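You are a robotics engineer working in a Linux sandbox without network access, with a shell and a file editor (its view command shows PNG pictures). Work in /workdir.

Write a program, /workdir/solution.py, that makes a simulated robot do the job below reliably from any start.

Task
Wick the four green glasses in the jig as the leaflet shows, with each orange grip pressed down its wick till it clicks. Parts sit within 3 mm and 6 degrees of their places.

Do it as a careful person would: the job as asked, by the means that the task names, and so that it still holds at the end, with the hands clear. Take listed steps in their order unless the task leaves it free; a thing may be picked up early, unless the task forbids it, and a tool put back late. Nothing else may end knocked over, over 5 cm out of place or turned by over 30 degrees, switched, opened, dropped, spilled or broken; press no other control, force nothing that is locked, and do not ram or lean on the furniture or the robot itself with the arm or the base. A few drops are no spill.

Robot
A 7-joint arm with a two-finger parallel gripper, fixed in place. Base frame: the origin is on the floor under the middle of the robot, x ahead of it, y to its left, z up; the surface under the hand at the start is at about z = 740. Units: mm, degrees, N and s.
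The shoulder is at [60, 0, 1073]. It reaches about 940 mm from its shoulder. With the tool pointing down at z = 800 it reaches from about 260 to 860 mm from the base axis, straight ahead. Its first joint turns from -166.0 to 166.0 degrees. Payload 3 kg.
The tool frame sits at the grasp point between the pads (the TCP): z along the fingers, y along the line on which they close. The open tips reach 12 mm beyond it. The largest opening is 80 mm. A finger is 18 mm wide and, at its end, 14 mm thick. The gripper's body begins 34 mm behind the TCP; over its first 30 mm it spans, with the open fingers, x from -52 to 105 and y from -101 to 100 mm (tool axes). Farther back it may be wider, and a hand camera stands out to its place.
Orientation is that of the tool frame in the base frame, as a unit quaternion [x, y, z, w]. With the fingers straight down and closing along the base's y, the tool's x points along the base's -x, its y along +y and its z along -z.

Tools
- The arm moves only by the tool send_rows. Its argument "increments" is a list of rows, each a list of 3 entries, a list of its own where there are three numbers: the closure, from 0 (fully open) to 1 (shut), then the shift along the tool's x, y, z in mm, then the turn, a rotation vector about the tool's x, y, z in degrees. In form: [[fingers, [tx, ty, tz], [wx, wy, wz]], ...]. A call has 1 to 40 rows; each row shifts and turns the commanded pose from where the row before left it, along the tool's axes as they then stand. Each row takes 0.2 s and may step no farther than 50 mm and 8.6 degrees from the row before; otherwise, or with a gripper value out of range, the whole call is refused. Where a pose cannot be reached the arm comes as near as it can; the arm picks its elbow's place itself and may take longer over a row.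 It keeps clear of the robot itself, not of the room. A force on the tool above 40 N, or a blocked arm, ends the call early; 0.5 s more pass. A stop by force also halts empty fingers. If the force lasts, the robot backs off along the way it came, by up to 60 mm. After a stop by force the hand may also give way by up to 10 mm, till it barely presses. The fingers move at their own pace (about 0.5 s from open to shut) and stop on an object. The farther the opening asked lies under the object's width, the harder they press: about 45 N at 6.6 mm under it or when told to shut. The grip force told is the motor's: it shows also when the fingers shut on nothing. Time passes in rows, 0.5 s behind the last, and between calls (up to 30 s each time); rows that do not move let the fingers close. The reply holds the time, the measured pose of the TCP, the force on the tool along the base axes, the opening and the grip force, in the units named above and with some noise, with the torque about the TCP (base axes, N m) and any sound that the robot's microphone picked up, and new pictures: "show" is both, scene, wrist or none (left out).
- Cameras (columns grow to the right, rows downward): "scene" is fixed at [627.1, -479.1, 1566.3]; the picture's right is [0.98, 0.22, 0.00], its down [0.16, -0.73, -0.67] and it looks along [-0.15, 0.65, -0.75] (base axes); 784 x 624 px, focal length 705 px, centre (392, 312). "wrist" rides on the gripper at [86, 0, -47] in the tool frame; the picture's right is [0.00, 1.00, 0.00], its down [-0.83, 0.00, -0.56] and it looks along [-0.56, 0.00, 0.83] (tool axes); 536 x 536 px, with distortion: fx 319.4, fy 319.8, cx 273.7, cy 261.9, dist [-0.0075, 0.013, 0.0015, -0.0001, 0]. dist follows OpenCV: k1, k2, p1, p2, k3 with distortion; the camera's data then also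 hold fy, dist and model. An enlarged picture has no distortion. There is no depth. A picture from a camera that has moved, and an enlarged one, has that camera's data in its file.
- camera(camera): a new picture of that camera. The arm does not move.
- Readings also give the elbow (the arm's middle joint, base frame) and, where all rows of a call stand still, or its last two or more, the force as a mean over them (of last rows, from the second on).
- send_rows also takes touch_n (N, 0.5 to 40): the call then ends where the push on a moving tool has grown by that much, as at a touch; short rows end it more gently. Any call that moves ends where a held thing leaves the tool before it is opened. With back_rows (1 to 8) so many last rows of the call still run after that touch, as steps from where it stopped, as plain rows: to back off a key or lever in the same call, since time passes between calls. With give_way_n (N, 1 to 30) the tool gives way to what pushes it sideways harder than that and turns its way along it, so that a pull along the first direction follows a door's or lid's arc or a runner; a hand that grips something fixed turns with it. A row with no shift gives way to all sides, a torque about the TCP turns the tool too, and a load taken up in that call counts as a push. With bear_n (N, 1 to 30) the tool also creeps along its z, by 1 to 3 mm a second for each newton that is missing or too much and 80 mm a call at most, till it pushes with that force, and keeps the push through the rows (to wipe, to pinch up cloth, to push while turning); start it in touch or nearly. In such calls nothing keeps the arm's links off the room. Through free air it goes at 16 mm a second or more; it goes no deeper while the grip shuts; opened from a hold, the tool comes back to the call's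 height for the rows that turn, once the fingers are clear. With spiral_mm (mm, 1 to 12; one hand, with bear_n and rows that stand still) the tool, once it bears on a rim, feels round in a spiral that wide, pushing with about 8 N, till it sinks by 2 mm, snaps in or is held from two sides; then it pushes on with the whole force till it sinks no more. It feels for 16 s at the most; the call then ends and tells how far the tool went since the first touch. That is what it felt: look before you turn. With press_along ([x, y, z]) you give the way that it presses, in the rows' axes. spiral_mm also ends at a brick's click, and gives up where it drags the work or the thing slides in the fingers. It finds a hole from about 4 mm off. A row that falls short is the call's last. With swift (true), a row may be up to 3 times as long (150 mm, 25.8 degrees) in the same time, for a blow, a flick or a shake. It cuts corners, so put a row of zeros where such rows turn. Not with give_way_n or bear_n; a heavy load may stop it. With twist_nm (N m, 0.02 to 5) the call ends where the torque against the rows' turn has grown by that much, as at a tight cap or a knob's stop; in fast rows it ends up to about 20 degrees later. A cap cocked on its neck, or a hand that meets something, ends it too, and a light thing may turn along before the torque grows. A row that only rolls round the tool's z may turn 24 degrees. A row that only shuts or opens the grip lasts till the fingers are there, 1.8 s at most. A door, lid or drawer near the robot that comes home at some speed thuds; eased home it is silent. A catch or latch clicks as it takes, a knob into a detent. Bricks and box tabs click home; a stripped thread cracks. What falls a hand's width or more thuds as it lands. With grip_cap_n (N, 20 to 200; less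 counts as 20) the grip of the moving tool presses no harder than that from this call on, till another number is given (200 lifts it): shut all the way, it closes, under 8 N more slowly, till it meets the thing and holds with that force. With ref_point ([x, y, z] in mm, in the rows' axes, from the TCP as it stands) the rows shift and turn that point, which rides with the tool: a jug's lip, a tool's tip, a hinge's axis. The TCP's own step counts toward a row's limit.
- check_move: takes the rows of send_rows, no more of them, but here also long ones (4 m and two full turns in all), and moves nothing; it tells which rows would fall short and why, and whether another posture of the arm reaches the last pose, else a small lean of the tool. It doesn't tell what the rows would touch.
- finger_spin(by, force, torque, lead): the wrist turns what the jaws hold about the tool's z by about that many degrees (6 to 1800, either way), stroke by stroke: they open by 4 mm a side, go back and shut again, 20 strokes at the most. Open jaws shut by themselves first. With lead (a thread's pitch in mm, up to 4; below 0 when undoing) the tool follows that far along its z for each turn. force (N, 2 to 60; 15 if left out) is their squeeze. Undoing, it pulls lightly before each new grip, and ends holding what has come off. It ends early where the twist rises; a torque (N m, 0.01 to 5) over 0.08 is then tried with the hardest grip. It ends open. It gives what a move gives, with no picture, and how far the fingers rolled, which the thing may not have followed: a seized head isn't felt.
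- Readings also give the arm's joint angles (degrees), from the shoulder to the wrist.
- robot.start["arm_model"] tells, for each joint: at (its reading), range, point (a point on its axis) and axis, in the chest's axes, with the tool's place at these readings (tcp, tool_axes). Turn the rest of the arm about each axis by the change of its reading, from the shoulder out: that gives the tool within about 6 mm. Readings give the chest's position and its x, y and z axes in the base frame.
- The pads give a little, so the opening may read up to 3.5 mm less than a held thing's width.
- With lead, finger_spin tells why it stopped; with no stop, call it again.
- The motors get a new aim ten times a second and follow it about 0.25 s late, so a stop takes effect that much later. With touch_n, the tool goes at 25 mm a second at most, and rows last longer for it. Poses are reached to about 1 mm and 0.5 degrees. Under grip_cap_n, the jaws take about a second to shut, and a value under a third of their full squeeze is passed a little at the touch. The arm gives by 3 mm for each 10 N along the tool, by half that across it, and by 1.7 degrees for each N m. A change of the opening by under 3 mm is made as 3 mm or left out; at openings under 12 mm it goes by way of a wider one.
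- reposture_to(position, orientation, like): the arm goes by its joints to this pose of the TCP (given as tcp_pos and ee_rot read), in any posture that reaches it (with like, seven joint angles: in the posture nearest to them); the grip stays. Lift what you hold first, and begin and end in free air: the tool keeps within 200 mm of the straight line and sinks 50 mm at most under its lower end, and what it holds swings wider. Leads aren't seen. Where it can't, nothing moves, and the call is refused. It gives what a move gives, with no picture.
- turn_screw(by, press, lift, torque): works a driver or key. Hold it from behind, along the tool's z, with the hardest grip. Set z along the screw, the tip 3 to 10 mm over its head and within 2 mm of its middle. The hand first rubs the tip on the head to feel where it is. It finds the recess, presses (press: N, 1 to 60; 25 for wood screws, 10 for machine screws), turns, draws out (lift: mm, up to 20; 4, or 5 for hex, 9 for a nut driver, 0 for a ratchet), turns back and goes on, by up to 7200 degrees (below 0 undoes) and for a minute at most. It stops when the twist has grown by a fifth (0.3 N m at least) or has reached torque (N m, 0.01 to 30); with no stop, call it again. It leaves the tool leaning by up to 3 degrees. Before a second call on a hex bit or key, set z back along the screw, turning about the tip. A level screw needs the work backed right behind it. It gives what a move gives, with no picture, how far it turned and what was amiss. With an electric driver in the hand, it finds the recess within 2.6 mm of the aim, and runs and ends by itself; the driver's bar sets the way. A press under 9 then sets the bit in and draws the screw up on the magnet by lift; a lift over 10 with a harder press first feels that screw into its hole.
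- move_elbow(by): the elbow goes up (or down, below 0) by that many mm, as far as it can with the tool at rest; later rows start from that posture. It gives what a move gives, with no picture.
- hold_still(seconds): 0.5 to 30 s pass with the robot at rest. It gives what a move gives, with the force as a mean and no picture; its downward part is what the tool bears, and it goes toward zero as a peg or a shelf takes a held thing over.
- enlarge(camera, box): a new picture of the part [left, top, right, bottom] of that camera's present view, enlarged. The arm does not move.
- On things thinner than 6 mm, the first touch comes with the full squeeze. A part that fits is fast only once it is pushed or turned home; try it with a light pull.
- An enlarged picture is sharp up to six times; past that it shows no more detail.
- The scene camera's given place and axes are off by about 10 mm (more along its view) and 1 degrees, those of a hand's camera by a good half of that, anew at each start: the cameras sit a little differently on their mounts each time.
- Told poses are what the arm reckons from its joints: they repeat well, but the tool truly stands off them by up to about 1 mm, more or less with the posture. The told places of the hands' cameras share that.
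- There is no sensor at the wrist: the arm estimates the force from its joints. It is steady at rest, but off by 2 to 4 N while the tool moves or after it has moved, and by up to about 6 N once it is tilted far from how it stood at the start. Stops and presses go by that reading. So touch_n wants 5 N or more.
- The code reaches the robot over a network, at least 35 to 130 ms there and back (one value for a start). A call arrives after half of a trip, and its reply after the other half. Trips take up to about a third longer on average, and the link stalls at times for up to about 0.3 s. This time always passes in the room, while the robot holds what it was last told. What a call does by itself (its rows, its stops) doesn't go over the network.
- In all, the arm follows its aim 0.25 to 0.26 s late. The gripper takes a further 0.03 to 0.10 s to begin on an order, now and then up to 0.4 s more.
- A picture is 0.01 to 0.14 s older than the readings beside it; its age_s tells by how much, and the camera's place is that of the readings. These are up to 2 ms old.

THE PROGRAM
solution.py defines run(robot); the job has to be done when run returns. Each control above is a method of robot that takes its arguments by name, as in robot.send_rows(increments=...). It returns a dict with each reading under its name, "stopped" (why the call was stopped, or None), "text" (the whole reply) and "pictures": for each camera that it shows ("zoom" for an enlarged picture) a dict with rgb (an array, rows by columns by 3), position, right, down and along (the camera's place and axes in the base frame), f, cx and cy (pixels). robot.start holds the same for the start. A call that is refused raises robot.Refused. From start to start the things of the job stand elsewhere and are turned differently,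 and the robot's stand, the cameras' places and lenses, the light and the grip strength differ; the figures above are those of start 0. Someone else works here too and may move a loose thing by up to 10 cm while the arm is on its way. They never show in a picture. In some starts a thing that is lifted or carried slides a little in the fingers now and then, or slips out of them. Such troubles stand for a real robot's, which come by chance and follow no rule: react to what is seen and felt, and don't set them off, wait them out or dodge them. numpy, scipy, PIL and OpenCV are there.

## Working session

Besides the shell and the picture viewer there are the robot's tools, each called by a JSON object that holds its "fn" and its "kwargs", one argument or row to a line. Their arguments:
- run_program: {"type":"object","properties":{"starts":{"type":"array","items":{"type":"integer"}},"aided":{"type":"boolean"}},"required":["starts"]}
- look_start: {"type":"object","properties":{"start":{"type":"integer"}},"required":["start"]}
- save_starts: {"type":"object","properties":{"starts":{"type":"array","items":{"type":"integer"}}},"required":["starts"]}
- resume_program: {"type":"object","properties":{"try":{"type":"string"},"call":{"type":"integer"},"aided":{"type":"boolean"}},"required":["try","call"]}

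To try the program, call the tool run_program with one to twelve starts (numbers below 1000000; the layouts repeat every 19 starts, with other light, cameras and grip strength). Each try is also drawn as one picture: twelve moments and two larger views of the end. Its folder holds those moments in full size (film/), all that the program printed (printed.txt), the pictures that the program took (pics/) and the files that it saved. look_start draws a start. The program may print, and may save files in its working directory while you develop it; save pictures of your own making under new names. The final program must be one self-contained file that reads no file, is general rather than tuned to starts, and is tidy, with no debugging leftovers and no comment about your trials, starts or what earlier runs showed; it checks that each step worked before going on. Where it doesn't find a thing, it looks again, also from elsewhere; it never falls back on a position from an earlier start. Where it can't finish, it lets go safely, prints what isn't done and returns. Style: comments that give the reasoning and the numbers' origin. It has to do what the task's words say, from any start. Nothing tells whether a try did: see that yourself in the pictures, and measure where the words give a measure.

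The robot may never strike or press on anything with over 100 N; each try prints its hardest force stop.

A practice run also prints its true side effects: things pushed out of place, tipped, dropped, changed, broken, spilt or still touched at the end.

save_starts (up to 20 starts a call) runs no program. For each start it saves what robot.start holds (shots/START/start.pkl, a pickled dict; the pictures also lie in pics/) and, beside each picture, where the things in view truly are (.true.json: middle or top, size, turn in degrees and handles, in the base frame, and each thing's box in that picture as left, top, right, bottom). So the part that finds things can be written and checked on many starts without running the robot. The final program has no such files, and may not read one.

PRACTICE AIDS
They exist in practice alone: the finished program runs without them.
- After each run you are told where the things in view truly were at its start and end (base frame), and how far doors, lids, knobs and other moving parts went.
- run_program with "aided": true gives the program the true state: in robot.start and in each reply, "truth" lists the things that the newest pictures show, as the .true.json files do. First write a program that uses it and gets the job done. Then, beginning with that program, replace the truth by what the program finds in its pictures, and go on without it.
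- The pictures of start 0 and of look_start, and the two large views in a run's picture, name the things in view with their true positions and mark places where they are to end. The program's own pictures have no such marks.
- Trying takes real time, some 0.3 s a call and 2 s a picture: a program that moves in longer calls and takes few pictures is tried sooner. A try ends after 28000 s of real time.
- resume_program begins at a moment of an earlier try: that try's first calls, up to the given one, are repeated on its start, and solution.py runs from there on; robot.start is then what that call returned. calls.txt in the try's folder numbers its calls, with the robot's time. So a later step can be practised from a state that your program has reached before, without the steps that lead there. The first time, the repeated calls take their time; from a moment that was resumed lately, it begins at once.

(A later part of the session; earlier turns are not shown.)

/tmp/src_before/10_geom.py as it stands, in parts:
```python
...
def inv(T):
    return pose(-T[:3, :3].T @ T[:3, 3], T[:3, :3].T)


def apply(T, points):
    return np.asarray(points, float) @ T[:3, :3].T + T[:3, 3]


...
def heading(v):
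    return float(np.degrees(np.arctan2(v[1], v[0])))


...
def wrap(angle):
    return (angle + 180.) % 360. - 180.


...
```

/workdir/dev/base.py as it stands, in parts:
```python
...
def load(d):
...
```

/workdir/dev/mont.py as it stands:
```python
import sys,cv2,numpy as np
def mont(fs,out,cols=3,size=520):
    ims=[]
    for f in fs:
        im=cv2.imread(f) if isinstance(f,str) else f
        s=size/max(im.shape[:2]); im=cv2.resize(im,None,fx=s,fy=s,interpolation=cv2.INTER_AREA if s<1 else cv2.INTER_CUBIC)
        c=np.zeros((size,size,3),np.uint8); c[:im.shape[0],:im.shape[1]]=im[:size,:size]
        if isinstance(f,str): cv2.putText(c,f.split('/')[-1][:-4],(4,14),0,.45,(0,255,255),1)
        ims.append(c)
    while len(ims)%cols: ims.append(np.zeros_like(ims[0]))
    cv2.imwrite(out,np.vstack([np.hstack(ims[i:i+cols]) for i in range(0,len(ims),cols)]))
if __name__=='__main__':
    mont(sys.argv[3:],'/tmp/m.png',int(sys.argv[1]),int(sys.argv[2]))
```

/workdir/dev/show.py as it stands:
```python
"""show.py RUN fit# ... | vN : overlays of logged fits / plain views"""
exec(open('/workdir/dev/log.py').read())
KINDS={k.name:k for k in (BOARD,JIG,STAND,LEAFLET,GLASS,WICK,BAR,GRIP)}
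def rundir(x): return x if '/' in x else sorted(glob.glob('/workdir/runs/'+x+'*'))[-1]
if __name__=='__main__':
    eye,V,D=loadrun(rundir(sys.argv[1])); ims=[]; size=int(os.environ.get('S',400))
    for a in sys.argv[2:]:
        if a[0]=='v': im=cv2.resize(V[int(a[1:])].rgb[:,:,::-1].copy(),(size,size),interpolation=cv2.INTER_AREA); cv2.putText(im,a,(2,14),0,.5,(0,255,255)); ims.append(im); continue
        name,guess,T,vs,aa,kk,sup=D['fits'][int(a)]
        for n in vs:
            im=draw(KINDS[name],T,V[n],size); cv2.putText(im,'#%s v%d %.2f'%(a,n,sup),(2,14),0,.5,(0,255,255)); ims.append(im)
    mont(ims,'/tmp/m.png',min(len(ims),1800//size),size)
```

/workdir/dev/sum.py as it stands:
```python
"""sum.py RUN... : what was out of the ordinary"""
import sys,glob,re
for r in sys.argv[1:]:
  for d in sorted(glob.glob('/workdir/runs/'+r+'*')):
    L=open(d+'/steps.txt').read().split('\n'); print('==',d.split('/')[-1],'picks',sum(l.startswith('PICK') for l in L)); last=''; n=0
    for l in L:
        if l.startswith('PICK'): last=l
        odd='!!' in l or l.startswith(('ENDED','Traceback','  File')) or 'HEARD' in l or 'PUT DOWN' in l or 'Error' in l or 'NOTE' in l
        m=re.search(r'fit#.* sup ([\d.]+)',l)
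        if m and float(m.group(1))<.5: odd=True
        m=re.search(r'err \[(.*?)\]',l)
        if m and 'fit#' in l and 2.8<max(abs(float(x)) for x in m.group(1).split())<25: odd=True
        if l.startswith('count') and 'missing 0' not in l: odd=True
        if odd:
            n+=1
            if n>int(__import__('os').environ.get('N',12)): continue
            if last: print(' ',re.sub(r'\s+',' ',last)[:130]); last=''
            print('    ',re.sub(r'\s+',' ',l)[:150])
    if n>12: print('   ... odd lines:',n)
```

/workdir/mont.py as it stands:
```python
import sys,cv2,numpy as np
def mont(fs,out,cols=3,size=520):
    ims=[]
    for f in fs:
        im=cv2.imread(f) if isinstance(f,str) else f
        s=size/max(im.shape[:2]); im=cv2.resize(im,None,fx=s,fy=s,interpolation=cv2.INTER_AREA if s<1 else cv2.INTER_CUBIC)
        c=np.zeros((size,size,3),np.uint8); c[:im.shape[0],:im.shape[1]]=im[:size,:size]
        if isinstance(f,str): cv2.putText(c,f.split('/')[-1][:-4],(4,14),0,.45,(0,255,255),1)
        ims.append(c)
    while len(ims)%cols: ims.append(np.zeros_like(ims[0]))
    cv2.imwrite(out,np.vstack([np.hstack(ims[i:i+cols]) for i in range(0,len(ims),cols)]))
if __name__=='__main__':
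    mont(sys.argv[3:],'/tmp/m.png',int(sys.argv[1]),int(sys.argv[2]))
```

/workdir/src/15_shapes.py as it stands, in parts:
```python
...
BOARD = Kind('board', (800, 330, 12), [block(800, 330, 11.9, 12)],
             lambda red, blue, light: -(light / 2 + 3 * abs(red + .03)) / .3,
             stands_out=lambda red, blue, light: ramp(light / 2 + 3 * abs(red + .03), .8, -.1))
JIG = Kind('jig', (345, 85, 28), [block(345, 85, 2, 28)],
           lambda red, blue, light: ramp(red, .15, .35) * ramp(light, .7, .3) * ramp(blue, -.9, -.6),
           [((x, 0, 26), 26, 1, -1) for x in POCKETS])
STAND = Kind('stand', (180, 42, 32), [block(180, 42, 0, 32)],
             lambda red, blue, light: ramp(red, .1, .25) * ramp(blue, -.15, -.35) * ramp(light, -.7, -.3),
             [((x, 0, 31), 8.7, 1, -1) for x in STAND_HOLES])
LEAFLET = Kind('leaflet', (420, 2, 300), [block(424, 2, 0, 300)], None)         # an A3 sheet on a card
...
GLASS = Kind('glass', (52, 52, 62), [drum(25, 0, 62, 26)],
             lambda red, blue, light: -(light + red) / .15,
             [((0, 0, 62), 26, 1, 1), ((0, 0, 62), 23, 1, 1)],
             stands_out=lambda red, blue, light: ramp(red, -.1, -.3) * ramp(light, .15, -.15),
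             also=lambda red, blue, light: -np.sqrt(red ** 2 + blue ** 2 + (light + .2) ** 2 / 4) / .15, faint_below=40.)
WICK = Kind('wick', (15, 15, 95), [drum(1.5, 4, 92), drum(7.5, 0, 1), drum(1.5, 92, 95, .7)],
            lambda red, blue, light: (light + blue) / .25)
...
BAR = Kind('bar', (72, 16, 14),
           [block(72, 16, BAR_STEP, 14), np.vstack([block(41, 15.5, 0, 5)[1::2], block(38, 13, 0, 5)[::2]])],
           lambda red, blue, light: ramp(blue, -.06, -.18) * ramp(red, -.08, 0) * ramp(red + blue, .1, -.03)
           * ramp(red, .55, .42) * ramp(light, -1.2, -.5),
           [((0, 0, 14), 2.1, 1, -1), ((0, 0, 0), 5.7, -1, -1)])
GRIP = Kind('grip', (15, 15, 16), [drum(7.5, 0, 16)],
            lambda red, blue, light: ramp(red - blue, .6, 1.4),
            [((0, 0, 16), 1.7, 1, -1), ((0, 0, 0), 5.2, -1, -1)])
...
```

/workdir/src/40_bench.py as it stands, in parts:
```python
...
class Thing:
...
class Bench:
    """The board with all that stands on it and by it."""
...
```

```bash
cd /workdir; grep -n "count\|PICK\|inspect" runs/022_start0/steps.txt | cut -c1-230 | head -40; echo; grep -n "count\|PICK bar\|inspect" runs/022_start13/steps.txt | cut -c1-230 | head -24
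```

```text
2:   inspect True glass [-345, 23, 782.2] v12 sup 0.77 [0.76 0.75 0.78] err [ 0.2  0.9 -0.8] tilt 0.3/0
3:   inspect True glass [-132, 85, 781.9] v15 sup 0.75 [0.66 0.82 0.76] err [-0.4  1.3 -1.1] tilt 0.2/0
4:   inspect True glass [-322, 150, 776.8] v18 sup 0.81 [0.81 0.82 0.82] err [ 0.4  1.3 -0.2] tilt 19.9/20
5:count glass missing 0 [([-219, -144, 781.2], 0, None), ([-345, 23, 782.2], 0, None), ([-132, 85, 781.9], 0, None), ([-322, 150, 776.8], 20, None)]
6:count wick missing 0 [([273, -61, 804.5], 0, None), ([317, -61, 804.4], 0, None), ([229, -61, 804.5], 0, None), ([361, -61, 804.4], 0, None)]
7:count bar missing 0 [([176, -120, 758.2], 0, None), ([370, 45, 757.2], 0, None), ([80, 108, 758.3], 0, None), ([255, 32, 758.3], 0, None)]
8:count grip missing 0 [([314, 53, 759.2], 0, None), ([-55, -114, 758.7], 0, None), ([-74, 105, 759.5], 0, None), ([47, -160, 758.8], 0, None)]
9:PICK glass [-322, 150, 776.8] tilt 19 hand [44, 12, 0] key [-7.5  0.   0. ] open 68 site 0 [42, -8, 0] cost 1.0 call 50
16:PICK glass [-219, -143, 781.2] tilt 0 hand [45, 0, 0] key [0. 0. 0.] open 68 site 1 [-2, 0, 0] cost 0.0 call 62
23:PICK glass [-345, 23, 782.2] tilt 0 hand [55, 0, 0] key [0. 0. 0.] open 68 site 2 [5, 0, 0] cost 0.0 call 74
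30:PICK glass [-132, 85, 781.9] tilt 0 hand [43, 0, 0] key [0. 0. 0.] open 68 site 3 [-1, 0, 0] cost 0.0 call 86
37:PICK wick [273, -60, 804.5] tilt 0 hand [-3, 0, 0] key [0. 6. 0.] open 19.0 site 0 [42, 0, 0] cost 0.3 call 98
44:PICK wick [317, -60, 804.4] tilt 0 hand [2, 0, 0] key [0. 6. 0.] open 19.0 site 1 [32, 0, 0] cost 0.3 call 120
51:PICK wick [229, -60, 804.5] tilt 0 hand [-7, 0, 0] key [0. 6. 0.] open 19.0 site 2 [23, 0, 0] cost 0.3 call 148
58:PICK wick [362, -60, 804.4] tilt 0 hand [-14, 0, 0] key [0. 6. 0.] open 19.0 site 3 [16, 0, 0] cost 0.3 call 176
65:PICK bar [176, -119, 758.2] tilt 0 hand [-50, 0, 0] key [ 0.  0. 90.] open 80.0 site 0 [-45, 0, 0] cost 3.4 call 204
73:PICK bar [371, 46, 757.2] tilt 0 hand [-45, 0, 0] key [ 0.  0. 90.] open 80.0 site 1 [-45, 0, 0] cost 3.1 call 219
81:PICK bar [256, 33, 758.3] tilt 0 hand [-13, 8, 0] key [ 7.5 24.   0. ] open 32 site 3 [45, 7, 0] cost 5.0 call 234
91:   inspect True wick [41, 1, 819.6] v74 sup 0.95 [0.97 0.9  0.99] err [-0.3  1.5 -0.4] tilt 0.1/0
92:   inspect True glass [41, 2, 796.3] v77 sup 0.67 [0.61 0.74 0.67] err [ 0.   1.  -0.7] tilt 0.0/0
93:   inspect True bar [81, 109, 757.9] v80 sup 0.95 [0.94 0.95 0.95] err [ 0.5  0.9 -1.1] tilt 0.1/0
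96:   inspect True wick [42, 2, 819.6] v91 sup 0.95 [0.99 0.86 0.99] err [-0.1  1.5 -0.4] tilt 0.1/0
97:   inspect True glass [41, 2, 795.9] v94 sup 0.64 [0.64 0.71 0.56] err [ 0.3  1.  -1.1] tilt 0.0/0
98:   inspect True bar [81, 109, 757.9] v97 sup 0.94 [0.9  0.97 0.95] err [ 0.5  0.9 -1.1] tilt 0.1/0
101:   inspect True wick [42, 1, 819.5] v108 sup 0.96 [0.97 0.93 0.98] err [-0.2  1.3 -0.5] tilt 0.3/0
102:   inspect True glass [41, 2, 795.9] v111 sup 0.63 [0.63 0.75 0.53] err [ 0.1  1.2 -1.1] tilt 0.0/0
103:   inspect True bar [81, 109, 758.0] v114 sup 0.94 [0.92 0.94 0.96] err [ 0.4  0.9 -1. ] tilt 0.1/0
106:   inspect True wick [42, 2, 819.5] v125 sup 0.95 [0.99 0.85 0.99] err [-0.2  1.5 -0.5] tilt 0.2/0
107:   inspect True glass [41, 2, 796.0] v128 sup 0.65 [0.67 0.74 0.55] err [ 0.   1.1 -1. ] tilt 0.1/0
108:   inspect True bar [81, 109, 758.0] v131 sup 0.95 [0.89 0.96 0.98] err [ 0.5  0.9 -1. ] tilt 0.0/0
111:   inspect True wick [42, 2, 819.6] v142 sup 0.96 [0.98 0.92 0.99] err [-0.1  1.5 -0.4] tilt 0.3/0
112:   inspect True glass [41, 2, 796.1] v145 sup 0.65 [0.61 0.73 0.62] err [ 0.3  1.2 -0.9] tilt 0.1/0
113:   inspect True bar [81, 109, 757.9] v148 sup 0.95 [0.97 0.94 0.95] err [ 0.6  1.  -1.1] tilt 0.0/0
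116:   inspect True wick [42, 1, 819.6] v159 sup 0.95 [0.97 0.89 0.98] err [-0.2  1.3 -0.4] tilt 0.1/0
117:   inspect True glass [41, 2, 796.2] v162 sup 0.71 [0.71 0.75 0.66] err [ 0.1  0.9 -0.8] tilt 0.1/0
118:   inspect True bar [81, 109, 757.7] v165 sup 0.95 [0.93 0.96 0.95] err [ 0.5  1.  -1.3] tilt 0.1/0
121:   inspect True wick [42, 2, 819.6] v176 sup 0.95 [0.99 0.86 1.  ] err [-0.   1.4 -0.4] tilt 0.2/0
122:   inspect True glass [41, 2, 795.9] v179 sup 0.66 [0.67 0.71 0.59] err [-0.1  0.9 -1.1] tilt 0.1/0
123:   inspect True bar [81, 109, 758.0] v182 sup 0.95 [0.95 0.94 0.97] err [ 0.4  0.9 -1. ] tilt 0.1/0
126:   inspect True wick [42, 2, 819.6] v193 sup 0.96 [0.99 0.88 1.  ] err [-0.1  1.5 -0.4] tilt 0.1/0

2:   inspect True glass [-261, 112, 782.0] v12 sup 0.75 [0.73 0.72 0.8 ] err [-1.3  1.  -1. ] tilt 0.1/0
3:count glass missing 0 [([-249, -138, 781.7], 0, None), ([-332, -160, 781.7], 0, None), ([-318, 33, 782.0], 0, None), ([-261, 112, 782.0], 0, None)]
4:count wick missing 0 [([229, -61, 804.5], 0, None), ([317, -61, 804.5], 0, None), ([361, -62, 804.5], 0, None), ([273, -61, 804.5], 0, None)]
5:   inspect True bar [181, 146, 746.7] v15 sup 0.79 [0.67 0.83 0.88] err [-0.3  1.  -1.3] tilt 90.0/90
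6:count bar missing 0 [([332, -108, 758.1], 0, None), ([259, 29, 758.3], 0, None), ([111, 82, 758.1], 0, None), ([181, 146, 746.7], 90, None)]
7:count grip missing 0 [([-90, 102, 759.0], 0, None), ([4, -118, 759.3], 0, None), ([59, -123, 758.7], 0, None), ([314, -169, 758.9], 0, None)]
12:   inspect False glass [-281, -138, 777.3] v23 sup 0.19 [0.14 0.16 0.27] err [ 51.2 -20.4  -5.7] tilt 92.2/0
13:   inspect True glass [-162, -132, 782.0] v26 sup 0.69 [0.69 0.52 0.85] err [-1.   0.7 -1. ] tilt 0.1/0
14:count glass missing 0 [([-332, -160, 781.7], 0, None), ([-318, 33, 782.0], 0, None), ([-261, 112, 782.0], 0, None), ([-162, -132, 782.0], 0, None)]
75:PICK bar [333, -109, 758.1] tilt 0 hand [37, -8, 0] key [-7.5  0.  90. ] open 80.0 site 0 [135, -7, 0] cost 3.8 call 247
83:PICK bar [260, 29, 758.3] tilt 0 hand [-21, 7, 0] key [ 7.5  0.  90. ] open 80.0 site 2 [-45, 7, 0] cost 3.9 call 262
91:PICK bar [112, 82, 758.1] tilt 0 hand [16, 15, 0] key [15.  0. 90.] open 80.0 site 3 [-45, 15, 0] cost 5.9 call 274
99:PICK bar [181, 146, 746.7] tilt 89 hand [47, 0, 0] key [-90.   0.  90.] open 80.0 site None [60, 0, 0] cost 10.4 call 286
104:   inspect True bar [-279, 74, 759.4] v75 sup 0.84 [0.83 0.84 0.86] err [-1.1  1.3 -0.6] tilt 90.0/90
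105:PICK bar [-279, 74, 759.4] tilt 89 hand [60, 0, 0] key [-90.   0.  90.] open 80.0 site None [60, 0, 0] cost 9.0 call 310
110:   inspect True bar [-280, 75, 758.9] v79 sup 0.90 [0.85 0.9  0.95] err [-0.9  1.4 -1.1] tilt 89.9/90
111:PICK bar [-280, 75, 758.9] tilt 89 hand [61, 0, 0] key [-90.   0.  90.] open 80.0 site None [60, 0, 0] cost 9.0 call 328
116:   inspect True bar [-279, 75, 759.3] v83 sup 0.87 [0.83 0.9  0.9 ] err [-0.7  0.7 -0.7] tilt 90.0/90
119:   inspect True wick [-41, -1, 819.5] v94 sup 0.95 [0.99 0.85 1.  ] err [-0.3  1.5 -0.5] tilt 0.1/0
120:   inspect True glass [-40, -1, 796.1] v97 sup 0.71 [0.68 0.69 0.76] err [-0.8  1.1 -0.9] tilt 0.0/0
121:   inspect True bar [-279, 75, 759.2] v100 sup 0.88 [0.85 0.88 0.89] err [-0.6  0.7 -0.8] tilt 90.0/90
124:   inspect True wick [-41, -1, 819.5] v111 sup 0.99 [1.   0.97 0.99] err [-0.3  1.5 -0.5] tilt 0.0/0
125:   inspect True glass [-40, -1, 796.0] v114 sup 0.74 [0.76 0.68 0.78] err [-0.8  1.4 -1. ] tilt 0.1/0
126:   inspect True bar [-279, 75, 759.0] v117 sup 0.93 [0.85 0.98 0.95] err [-0.6  0.8 -1. ] tilt 90.0/90
```

View /workdir/runs/022_start0/film.png

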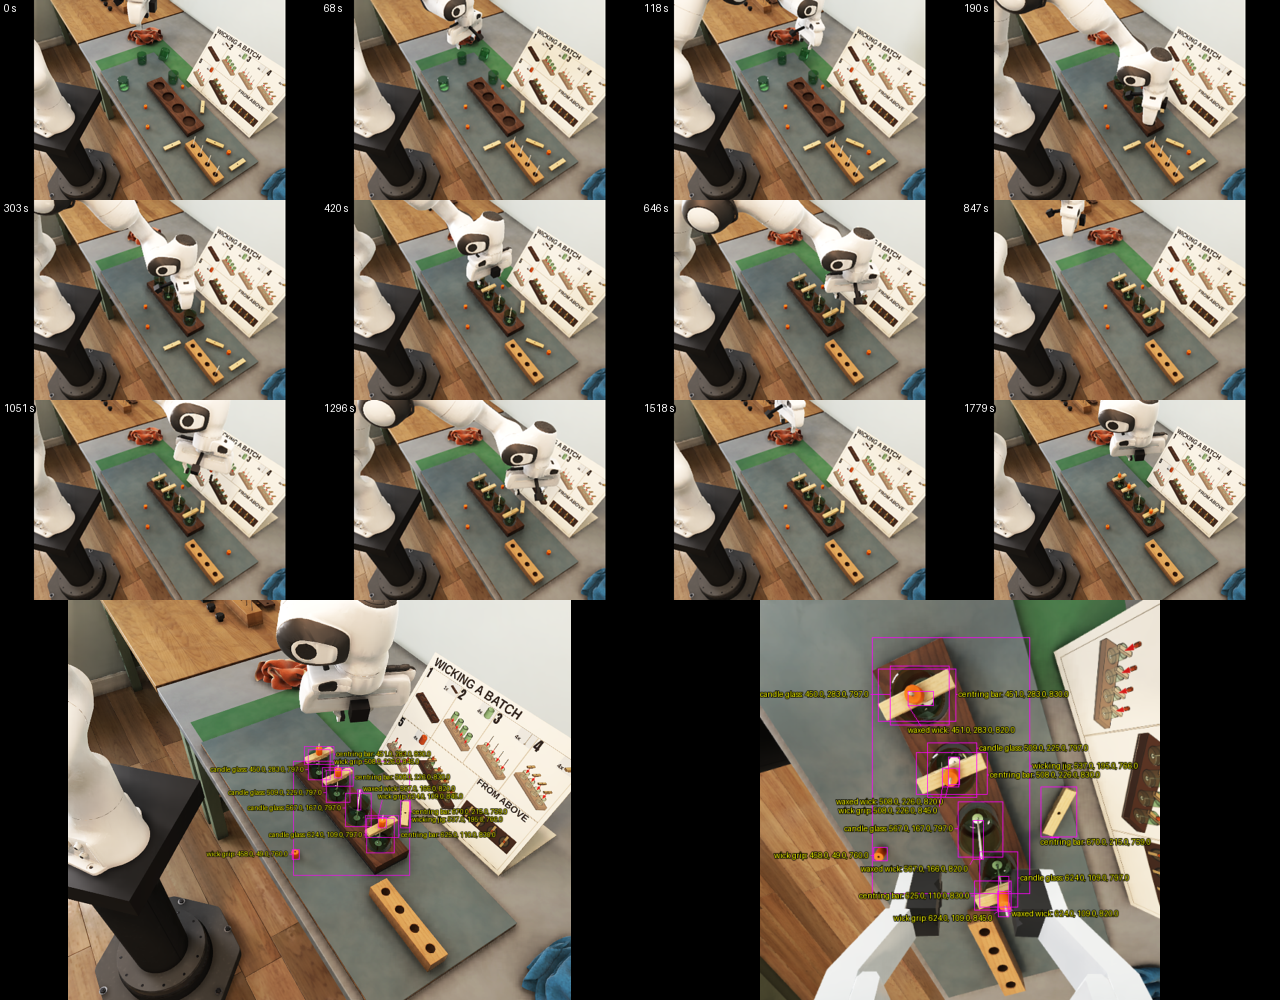

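```bash
cd /workdir; tail -32 runs/022_start0/steps.txt | cut -c1-200; cat runs/022_start0/printed.txt; cat dev/log.py; cat exp/e7.py; ls dev exp
```

```text
   inspect True glass [41, 2, 795.8] v264 sup 0.72 [0.76 0.76 0.64] err [ 0.1  1.1 -1.2] tilt 0.1/0
   inspect True bar [81, 109, 758.0] v267 sup 0.96 [0.98 0.95 0.95] err [ 0.6  1.  -1. ] tilt 0.0/0
  !! advance no bar is to be had | t 1576.7 tcp [115, 87, 889.2] w 80.0
SWEEP v268
   inspect True wick [42, 1, 819.5] v278 sup 0.96 [0.98 0.93 0.98] err [-0.2  1.2 -0.5] tilt 0.3/0
   inspect True glass [41, 2, 795.9] v281 sup 0.66 [0.67 0.72 0.59] err [-0.1  1.2 -1.1] tilt 0.1/0
   inspect True bar [81, 109, 757.9] v284 sup 0.96 [0.97 0.95 0.97] err [ 0.5  0.9 -1.1] tilt 0.1/0
PICK grip [315, 53, 759.2] tilt 0 hand [-1, 0, 0] key [0. 0. 0.] open 31 site 0 [44, 0, 0] cost 4.5 call 900
      fit#43 grip v285 sup 1.00 moved [ 0.1  0.2 -0.1] 0.1deg err [339.1 -37.5  -0.9] tilt 0.1/0
   width 12.5 45.2
      held fit#44 grip v286 sup 0.96 slid [-0.1  0.3  0.1] 0.3deg err [-109.8  -39.3  135.3] tilt 0.1/0
      fit#45 bar v286 sup 1.00 moved [0.1 0.1 0. ] 0.0deg err [ 0.5  1.5 -1.2] tilt 0.0/0
   touch 7 above goal 4.9 F [-1.2  1.3  1.6]  
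   touch 12 above goal 12.9 F [-1.1  0.  -0.3] snap 
      fit#46 grip v287 sup 0.92 moved [1.5 0.1 0. ] 0.0deg err [-108.   -37.4   83.9] tilt 0.0/0
PICK grip [-55, -113, 758.7] tilt 0 hand [38, 0, 0] key [0. 0. 0.] open 31 site 1 [23, 0, 0] cost 4.8 call 913
      fit#47 grip v288 sup 1.00 moved [ 0.2  0.1 -0.1] 0.0deg err [-0.   1.6 -1.3] tilt 0.0/0
   width 12.5 44.9
      held fit#48 grip v289 sup 0.98 slid [-0.   0.5  0.1] 0.2deg err [ 1.   0.7 -1.4] tilt 0.2/0
      fit#49 bar v289 sup 0.97 moved [-0.2  0.3  0. ] 0.0deg err [-0.4  1.5 -1.1] tilt 0.0/0
   touch 7 above goal 3.7 F [-2.   0.   0.1] snap 
      fit#50 grip v290 sup 0.80 moved [ 0.5 -0.7  0.1] 0.0deg err [ 0.1  0.8 -1. ] tilt 0.0/0
PICK grip [-73, 107, 759.5] tilt 0 hand [36, 15, 0] key [15.  0.  0.] open 31 site 3 [36, 15, 0] cost 6.5 call 925
      fit#51 grip v291 sup 1.00 moved [-0.5 -0.5 -0.1] 0.1deg err [ 0.   0.5 -0.6] tilt 0.1/0
   width 12.5 45.5
      held fit#52 grip v292 sup 0.98 slid [-1.7  0.4  2.1] 4.1deg err [ 1.9  2.2 -3.3] tilt 3.7/0
      fit#53 bar v292 sup 1.00 moved [-0.2 -0.1  0. ] 0.0deg err [-0.7  0.5 -1. ] tilt 0.0/0
   touch 12 above goal 17.0 F [-0.8  1.2  2. ]  
   touch 18 above goal 12.8 F [-1.8  1.9  0.3] snap 
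      fit#54 grip v293 sup 0.74 moved [-0.5 -1.1 -0.1] 0.0deg err [-0.2  0.4 -1.1] tilt 0.0/0
LOOK ROUND [0, 0, 764.9] v294 call 939
cpu {'travel': 15, 'look': 11, 'calibrate': 4, 'set_up': 16, 'make_out': 33, 'way': 17, 'inspect': 50, 'count_in': 13, 'best_plan': 79, 'check_seat': 2, 'put_in': 8, 'advance': 88, 'follow_blocks': 6,
Not done: pocket 2 lacks its bar.
Not done: pocket 3 lacks its bar.
exec(open('/workdir/dev/base.py').read())
def loadrun(d):
    D=pickle.load(open(d+'/log.pkl','rb')); eye=FakeEye(); eye.fix=D.get('fix',np.eye(4)); V=[]; w=80.
    if 'grey' in D: eye.grey=D['grey']
    for name,k,x in D['log']:
        w=x.get('gripper_width',w)
        if 'zoom' in x.get('pictures',{}):
            p=dict(x['pictures']['zoom']); p['rgb']=cv2.imdecode(p['rgb'],1); v=View(p,eye,w); v.truth=x.get('truth'); V.append(v)
    return eye,V,D
def plane(v,origin,a,b,ra,rb,s=8,grid=5):
    """picture rectified onto a plane, with a mm grid"""
    A,B=np.meshgrid(np.arange(ra[0],ra[1],1/s),np.arange(rb[1],rb[0],-1/s))
    im=sample(v.rgb[:,:,::-1].copy(),v.pixels(origin+A[...,None]*a+B[...,None]*b))
    im=np.clip(255*(im/255.)**.7,0,255).astype(np.uint8)
    o=im.copy()
    for x in range(int(np.ceil(ra[0]/grid)*grid),int(ra[1]),grid):
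        X=int((x-ra[0])*s); cv2.line(o,(X,0),(X,o.shape[0]),(255,255,0),1); cv2.putText(im,str(x),(X+1,10),0,.35,(0,255,255))
    for y in range(int(np.ceil(rb[0]/grid)*grid),int(rb[1]),grid):
        Y=int((rb[1]-y)*s); cv2.line(o,(0,Y),(o.shape[1],Y),(255,255,0),1); cv2.putText(im,str(y),(0,Y-1),0,.35,(0,255,255))
    return cv2.addWeighted(im,.75,o,.25,0)
# wick seating with deliberate offsets, resumed from a logged try
def revive(robot,run_,start):
    D=pickle.load(open('/workdir/runs/%s/log.pkl'%run_,'rb')); st=pickle.load(open('/workdir/shots/%d/start.pkl'%start,'rb'))
    now=robot.start; robot.start=dict(st,truth=now.get('truth',[])); job=Job(robot); job.arm.note(now); job.arm.aim=job.arm.tool.copy(); job.arm.closure=1-job.arm.width/OPEN
    job.eye.fix,job.eye.grey=D['fix'],D['grey']; return job,D
K={k.name:k for k in (BOARD,JIG,STAND,LEAFLET,GLASS,WICK,BAR,GRIP)}
def _run(robot):
    job,D=revive(robot,'020_start5',5); T=[Thing(K[n],X) for n,X,s in D['bench']]
    b=job.bench=Bench(*T[:4]); b.parts=[t for t in T[4:] if t.kind is GLASS]+[Thing(WICK,X) for X in b.homes(WICK)[:4]]; b.settle()
    lw=Job.lower_wick; off=[0,0]; R=open('trials.txt','w')
    def lower(s,seat):
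        lw(s,shifted(seat,s.arm.aim[:3,:2]@off)); v=s.eye.look(seat[:3,3]+ring(14,3),2); tab=find_tab(v,seat[:3,3],s.held.share)
        t=min(things(robot,'waxed'),key=lambda t:np.linalg.norm(t['centre'][:2]-seat[:2,3]))
        print(off,'stop',bool(s.arm.stopped),'F',s.arm.force,'tcp z %.1f'%s.arm.tool[2,3],'seen',None if tab is None else ((tab-seat[:3,3])@v.tool[:3,:2]).round(1),'z',t['foot_top_z'][0],t['tilt'],end=' ',file=R)
    Job.lower_wick=lower
    for off[:] in [(0,0),(1.5,0),(-1.5,0),(0,1.2),(0,-1.2),(2.5,0),(-2.5,0),(0,2),(0,-2),(1.5,1.5),(-1.5,1.5),(1.5,-1.5),(-1.5,-1.5),(3,0),(1,0),(2,0),(2,1),(0,0)]:
        if all(b.at(WICK,s) for s in SITES): b.at(WICK,int(np.random.randint(4))).site=None
        try: job.advance(WICK); print('OK',file=R,flush=True)
        except Trouble as t: print(t,file=R,flush=True); job.recover(t)
dev:
base.py
cal.py
col.py
data.py
ed.py
hand.py
held.py
insp.py
joints.py
lay.py
log.py
mont.py
ortho.py
refit.py
show.py
slides.py
sum.py
t1.py
t2.py
t3.py
tones.py
track.py

exp:
common.py
dbg.py
e1.py
e2.py
e3.py
e4.py
e5.py
e6.py
e7.py
```

```bash
cd /workdir; N=30 python3 dev/sum.py 022_start1_ 022_start1/ | cut -c1-170; ls -d runs/022*
```

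```text
runs/022_start0
runs/022_start1
runs/022_start13
runs/022_start15
runs/022_start6
runs/022_start9Traceback (most recent call last):
  File "/workdir/dev/sum.py", line 5, in <module>
    L=open(d+'/steps.txt').read().split('\n'); print('==',d.split('/')[-1],'picks',sum(l.startswith('PICK') for l in L)); last=''; n=0
      ~~~~^^^^^^^^^^^^^^^^
NotADirectoryError: [Errno 20] Not a directory: '/workdir/runs/022_start1/calls.txt/steps.txt'
```

```bash
cd /workdir; cat dev/base.py | head -40; cat > dev/bench.py <<'E'
"""helpers: rebuild a bench from a log"""
exec(open('/workdir/dev/log.py').read())
K={k.name:k for k in (BOARD,JIG,STAND,LEAFLET,GLASS,WICK,BAR,GRIP)}
def mkbench(L):
    T=[Thing(K[n],X) for n,X,s in L]
    for t,(n,X,s) in zip(T,L): t.site=s
    b=Bench(*T[:4]); b.parts=T[4:]; return b
class FakeRobot:
    def __init__(s,start): s.start=pickle.load(open('/workdir/shots/%d/start.pkl'%(start%19),'rb'))
def uv(b,p): return np.round(apply(inv(b.jig.T),p),1).tolist()
E
cat > /tmp/a.py <<'E'
exec(open('/workdir/dev/bench.py').read())
D=pickle.load(open('/workdir/runs/022_start0/log.pkl','rb'))
b=mkbench(D['bench'])
for t in [b.leaflet]+b.parts: print(t.kind.name,uv(b,t.T[:3,3]),round(t.tilt,1),round(wrap(heading(t.T[:3,0])-heading(b.jig.T[:3,0])),1),t.site)
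E
python3 /tmp/a.py; sed -n 65,90p runs/022_start0/steps.txt | cut -c1-200
```

```text
import sys,pickle,time,glob,os,json
sys.path.insert(0,'/workdir')
for f in sorted(glob.glob('/workdir/src/*.py')): exec(compile(open(f).read(),f,'exec'))
from mont import mont
np.set_printoptions(precision=2,suppress=True,linewidth=170)
class FakeEye:
    def __init__(s):
        st=pickle.load(open('/workdir/shots/2/start.pkl','rb'))
        s.told_mount=inv(pose(st['tcp_pos'],Rotation.from_quat(st['ee_rot']).as_matrix()))@camera_pose(st['pictures']['wrist'])
        s.fix=np.eye(4); s.grey=np.array([88.,88.,80.])
def load(d):
    eye=FakeEye(); V=[]; T={}
    for t,x in pickle.load(open(d+'/log.pkl','rb')):
        if 'zoom' in x.get('pictures',{}):
            p=dict(x['pictures']['zoom']); p['rgb']=cv2.imdecode(p['rgb'],1); V.append(View(p,eye,80.))
            for q in x.get('truth',[]): T[(q['name'],tuple(q['centre']))]=q
    f=d+'/cal.pkl'
    if not os.path.exists(f): pickle.dump(calibrate(V),open(f,'wb'))
    eye.fix,P=pickle.load(open(f,'rb'))
    for v in V: v.update()
    return eye,V,list(T.values()),P
def draw(kind,T,v,size=300,pad=1.25,reach=.7,only=None):
    p,o,h=outline(kind,T,v); px=v.pixels(p); use=v.sees(p)
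    off,tr=find_edges(kind,v,px,o,h,max(reach/v.scale(p).mean(),3))
    c=(px.max(0)+px.min(0))/2; half=max((px.max(0)-px.min(0)).max()/2*pad,12); s=size/2/half
    im=cv2.warpAffine(v.rgb[:,:,::-1].copy(),np.array([[s,0,size/2-s*c[0]],[0,s,size/2-s*c[1]]]),(size,size),flags=cv2.INTER_CUBIC)
    for q,n,a,t,u in zip(px,o,off,tr,use):
        f=lambda q:tuple(int(k) for k in ((q-c)*s+size/2)*16)
        cv2.circle(im,f(q),14,(255,0,255) if u else (128,128,128),-1,cv2.LINE_AA,4)
        if t>.25 and u: cv2.circle(im,f(q+n*a),10,(0,255,255),-1,cv2.LINE_AA,4)
    return im
leaflet [94.5, 169.6, -12.0] 29.7 2.8 None
bar [80.8, 109.0, -0.1] 0.1 137.7 None
grip [46.9, -159.0, -0.2] 0.0 0.4 None
glass [-123.3, 1.6, 14.0] 0.1 -0.2 0
glass [-41.2, 2.1, 13.9] 0.0 -45.0 1
glass [41.0, 2.1, 13.9] 0.1 88.7 2
glass [122.7, 1.1, 13.9] 0.1 -45.1 3
wick [-123.1, 0.8, 21.1] 0.4 45.0 0
wick [-41.8, 2.4, 21.0] 0.5 30.0 1
wick [41.6, 1.1, 21.0] 0.3 90.0 2
wick [122.0, 1.3, 21.0] 0.3 30.0 3
bar [-124.2, 1.6, 70.8] 0.0 90.6 0
bar [-42.8, 2.3, 70.9] 0.0 90.6 None
bar [122.4, 1.7, 71.1] 0.0 90.7 3
grip [-123.2, 2.8, 85.0] 0.0 44.8 0
grip [-42.0, 2.1, 85.1] 0.0 -15.0 None
grip [122.9, 0.6, 84.9] 0.0 0.0 3
PICK bar [176, -119, 758.2] tilt 0 hand [-50, 0, 0] key [ 0.  0. 90.] open 80.0 site 0 [-45, 0, 0] cost 3.4 call 204
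      fit#28 bar v55 sup 0.99 moved [ 0.1 -0.2 -0.1] 0.0deg err [-0.1  0.8 -1. ] tilt 0.0/0
   width 71.8 45.0
      held fit#29 bar v56 sup 0.92 slid [-0.4  0.1 -0.2] 0.1deg err [-0.5  0.7 -0.6] tilt 0.1/0
      fit#30 glass v56 sup 0.76 moved [ 1.1  1.  -0. ] 0.0deg err [-0.   0.8 -1.1] tilt 0.1/0
   touch 7 above goal 4.0 F [-0.1 -0.3  0.7]  
      fit#31 bar v57 sup 0.93 moved [-0.6  0.6 -0.2] 0.0deg err [ 0.4  1.4 -1.3] tilt 0.0/0
      fit#32 wick v57 sup 0.99 moved [-0.   0.3 -0. ] 0.4deg err [-0.2  0.4 -1.5] tilt 0.4/1
PICK bar [371, 46, 757.2] tilt 0 hand [-45, 0, 0] key [ 0.  0. 90.] open 80.0 site 1 [-45, 0, 0] cost 3.1 call 219
      fit#33 bar v58 sup 1.00 moved [-0.8 -0.3  0.1] 0.0deg err [ 0.6  0.5 -1.7] tilt 0.0/0
   width 71.8 45.0
      held fit#34 bar v59 sup 0.93 slid [-0.4  0.2 -0.7] 0.2deg err [ 0.1  0.3 -2. ] tilt 0.1/1
      fit#35 glass v59 sup 0.73 moved [ 0.1  0.2 -0. ] 0.0deg err [ 0.6  1.2 -1.2] tilt 0.0/0
   touch 7 above goal 3.9 F [-1.   0.2  0.5]  
      fit#36 bar v60 sup 0.98 moved [-0.8  1.  -0.1] 0.0deg err [-0.2  1.2 -1.1] tilt 0.0/0
      fit#37 wick v60 sup 0.97 moved [ 0.3 -0.4 -0. ] 0.6deg err [ 0.7  0.6 -0.5] tilt 0.5/0
PICK bar [256, 33, 758.3] tilt 0 hand [-13, 8, 0] key [ 7.5 24.   0. ] open 32 site 3 [45, 7, 0] cost 5.0 call 234
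      fit#38 bar v61 sup 0.92 moved [-0.3  0.   0. ] 0.0deg err [ 0.2  0.5 -0.7] tilt 0.0/0
   width 14.8 45.5
      held fit#39 bar v62 sup 0.87 slid [-0.1  0.2  0.2] 0.2deg err [-0.1  1.  -0.8] tilt 0.3/1
      fit#40 glass v62 sup 0.78 moved [1.  0.6 0. ] 0.0deg err [-0.   0.9 -1.1] tilt 0.1/0
   touch 7 above goal 3.9 F [-1.6  1.1 -0.8]  
      fit#41 bar v63 sup 0.94 moved [0.4 0.6 0.1] 0.0deg err [-0.6  0.5 -1. ] tilt 0.0/0
      fit#42 wick v63 sup 0.92 moved [-0.2 -0.  -0. ] 0.3deg err [-0.2  0.7 -0.5] tilt 0.3/0
  !! advance no bar is to be had | t 450.4 tcp [123, 27, 897.8] w 28.9
SWEEP v64
```

```bash
cd /workdir; sed -i 's#glob.glob(.\/workdir\/runs\/.+r+.\*.)#glob.glob("/workdir/runs/"+r+("" if "start" in r else "*"))#' dev/sum.py; N=30 python3 dev/sum.py 022_start1 | cut -c1-170
```

```text
== 022_start1 picks 29
  PICK wick [317, -60, 806.1] tilt 0 hand [-4, 0, 0] key [0. 6. 0.] open 19.0 site 0 [57, 0, 0] cost 0.3 call 122
      !! check_seat the wick is not seated | t 282.1 tcp [-165, -4, 952.2] w 12.0
  PICK bar [321, 45, 759.4] tilt 0 hand [-45, 0, 0] key [ 0. 0. 90.] open 80.0 site 0 [135, 0, 0] cost 3.1 call 229
      !! check_seat the bar is not seated | t 466.8 tcp [-121, 3, 898.0] w 80.0
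  PICK bar [-121, 3, 830.5] tilt 0 hand [136, 7, 0] key [ 7.5 0. 90. ] open 80.0 site 0 [135, 8, 0] cost 4.3 call 274
      !! check_seat the bar is not seated | t 538.4 tcp [-121, 3, 898.5] w 80.0
  PICK wick [-121, 2, 821.1] tilt 0 hand [54, 0, 0] key [ 0. 11. 0.] open 19.0 site None [60, 0, 0] cost 1.0 call 319
      PUT DOWN [-279, 77, 752.6] tilt 0
      !! put_down the wick is not where it was left | t 625.3 tcp [-237, 96, 938.3] w 12.0
  PICK bar [-121, 3, 830.4] tilt 0 hand [135, 0, 0] key [ 0. 0. 90.] open 80.0 site None [60, 0, 0] cost 1.9 call 389
      fit#37 bar v108 sup 0.16 moved [ 1.2 -1.7 -0. ] 0.0deg err [ 59.6 -168. 70.3] tilt 0.0/0
      !! pick the bar is not where it was | t 779.6 tcp [-121, 4, 897.4] w 80.0
  PICK glass [-121, 3, 797.4] tilt 0 hand [91, 0, 0] key [0. 0. 0.] open 68 site 0 [91, 0, 0] cost 0.1 call 455
      !! advance no wick is to be had | t 945.4 tcp [-123, 1, 869.8] w 65.7
     count wick missing 1 [([-39, 0, 821.1], 0, 1), ([40, -1, 821.2], 0, 2), ([123, -2, 821.1], 0, 3)]
      !! advance no wick is to be had | t 1162.4 tcp [163, -14, 943.6] w 79.7
     count wick missing 1 [([-39, 0, 821.1], 0, 1), ([40, -1, 821.2], 0, 2), ([123, -2, 821.1], 0, 3)]
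      !! advance no wick is to be had | t 1319.7 tcp [187, 176, 998.3] w 79.7
     count wick missing 1 [([-39, 0, 821.1], 0, 1), ([40, -1, 821.2], 0, 2), ([123, -2, 821.1], 0, 3)]
      !! advance no wick is to be had | t 1532.3 tcp [87, 5, 941.2] w 79.7
     count wick missing 1 [([-39, 0, 821.1], 0, 1), ([40, -1, 821.2], 0, 2), ([123, -2, 821.1], 0, 3)]
      !! advance no wick is to be had | t 1755.4 tcp [-1, 7, 935.5] w 79.7
     count wick missing 1 [([-39, 0, 821.1], 0, 1), ([40, -1, 821.2], 0, 2), ([123, -2, 821.1], 0, 3)]
      !! advance no wick is to be had | t 1937.9 tcp [193, 190, 984.0] w 79.7
     count wick missing 1 [([-39, 0, 821.1], 0, 1), ([40, -1, 821.2], 0, 2), ([123, -2, 821.1], 0, 3)]
      !! advance no wick is to be had | t 2141.9 tcp [227, 174, 978.4] w 79.7
      !! advance no wick is to be had | t 2268.9 tcp [165, 10, 942.7] w 79.7
     count wick missing 1 [([-39, 0, 821.1], 0, 1), ([40, -1, 821.2], 0, 2), ([123, -2, 821.1], 0, 3)]
      !! advance no wick is to be had | t 2496.2 tcp [-35, 150, 861.5] w 79.7
     count wick missing 1 [([-39, 0, 821.1], 0, 1), ([40, -1, 821.2], 0, 2), ([123, -2, 821.1], 0, 3)]
      !! advance no wick is to be had | t 2703.4 tcp [-424, 144, 936.4] w 79.7
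     count wick missing 1 [([-39, 0, 821.1], 0, 1), ([40, -1, 821.2], 0, 2), ([123, -2, 821.1], 0, 3)]
      !! advance no wick is to be had | t 2898.7 tcp [409, 4, 920.9] w 79.7
     count wick missing 1 [([-39, 0, 821.1], 0, 1), ([40, -1, 821.2], 0, 2), ([123, -2, 821.1], 0, 3)]
      !! advance no wick is to be had | t 3082.6 tcp [189, 182, 991.4] w 79.7
     count wick missing 1 [([-39, 0, 821.1], 0, 1), ([40, -1, 821.2], 0, 2), ([123, -2, 821.1], 0, 3)]
   ... odd lines: 44
```

```bash
cd /workdir; cat dev/track.py | head -20; grep -n "fit#.* jig" runs/022_start1/steps.txt | head; cat > /tmp/a.py <<'E'
exec(open('/workdir/dev/bench.py').read())
for r in ('022_start1','022_start0','022_start6','022_start9','022_start13','022_start15'):
    D=pickle.load(open('/workdir/runs/%s/log.pkl'%r,'rb')); last=None; out=[]
    for i,(n,k,x) in enumerate(D['log']):
        for t in x.get('truth') or []:
            if 'jig' in t['name'] and (tuple(t['centre']),t.get('turn'))!=last: last=(tuple(t['centre']),t.get('turn')); out.append((i,last))
    print(r,out[:8]); print('   ',[(c,L[1][1][:2,3].round(1).tolist(),round(heading(L[1][1][:3,0]),2)) for c,(L,_) in list(D['snaps'].items())[:5]])
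E
python3 /tmp/a.py
```

```text
"""track.py RUN kind from to : the nearest such thing against the tool, call by call"""
exec(open('/workdir/dev/show.py').read().split("if __name__")[0])
D=pickle.load(open(rundir(sys.argv[1])+'/log.pkl','rb'))
for i,(n,k,q) in list(enumerate(D['log']))[int(sys.argv[3]):int(sys.argv[4])]:
    if 'tcp_pos' not in q: continue
    C=[t for t in q.get('truth',[]) if t['name'].split()[-1]==sys.argv[2]]; p=np.array(q['tcp_pos'])
    t=min(C,key=lambda t:np.linalg.norm(t['centre']-p)) if C else None
    print(i,'t',q['t'],len(k.get('increments',[])),k.get('touch_n',''),p,'w',q['gripper_width'],t and (np.array(t['centre'])-p,t['foot_top_z'],t['yaw'],t['tilt']),q.get('heard',''),(q['stopped'] or '')[:90].replace('the force on the tool changed by as much as was asked; the commanded pose n','touch'))
14:      fit#2 jig v23 sup 0.63 moved [ 0.1 -0.3 -0. ] 0.0deg err [ 0.2 -0.3  0.6] tilt 0.0/0
21:      fit#6 jig v26 sup 0.66 moved [ 0.2 -0.4  0.1] 0.0deg err [ 0.5 -0.7  0.6] tilt 0.0/0
28:      fit#10 jig v29 sup 0.77 moved [-0.3  1.5 -0. ] 0.0deg err [0.2 0.7 0.6] tilt 0.0/0
35:      fit#14 jig v32 sup 0.77 moved [-1.6 -1.2 -0. ] 0.0deg err [-1.4 -0.5  0.6] tilt 0.0/0
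122:      fit#40 jig v129 sup 0.64 moved [0.9 0.5 0. ] 0.0deg err [-0.5  0.   0.6] tilt 0.0/0
022_start1 [(0, ((431.0, 301.0, 766.0), None))]
    [(66, [431.1, 301.0], -44.86), (84, [431.2, 300.7], -44.81), (98, [431.5, 300.2], -44.8), (110, [431.2, 301.7], -44.85), (122, [429.6, 300.5], -44.68)]
022_start0 [(0, ((537.0, 195.0, 766.0), None))]
    [(50, [537.5, 196.5], -45.0), (62, [537.3, 195.7], -44.98), (74, [537.7, 196.8], -44.99), (86, [537.8, 197.1], -44.95), (98, [536.3, 195.7], -44.89)]
022_start6 [(0, ((608.0, 337.0, 766.0), None))]
    [(49, [607.4, 337.1], -44.9), (61, [608.1, 337.1], -44.66), (73, [607.0, 337.0], -44.74), (85, [607.2, 338.2], -44.82), (97, [605.9, 335.6], -44.68)]
022_start9 [(0, ((467.0, 407.0, 766.0), None))]
    [(53, [467.1, 407.3], -45.03), (68, [468.0, 407.3], -44.88), (83, [468.1, 406.5], -44.96), (95, [467.0, 407.6], -45.03), (110, [466.2, 407.0], -45.02)]
022_start13 [(0, ((502.0, 301.0, 766.0), None))]
    [(67, [501.7, 302.9], -44.81), (113, [501.7, 302.9], -44.81), (128, [501.6, 302.0], -44.71), (143, [501.2, 301.6], -44.68), (156, [501.8, 303.3], -44.86)]
022_start15 [(0, ((528.0, 308.0, 766.0), None))]
    [(59, [526.9, 308.0], -42.46), (71, [527.1, 307.3], -42.44), (86, [527.0, 308.7], -42.53), (101, [526.9, 308.9], -42.54), (116, [527.1, 309.1], -42.49)]
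```

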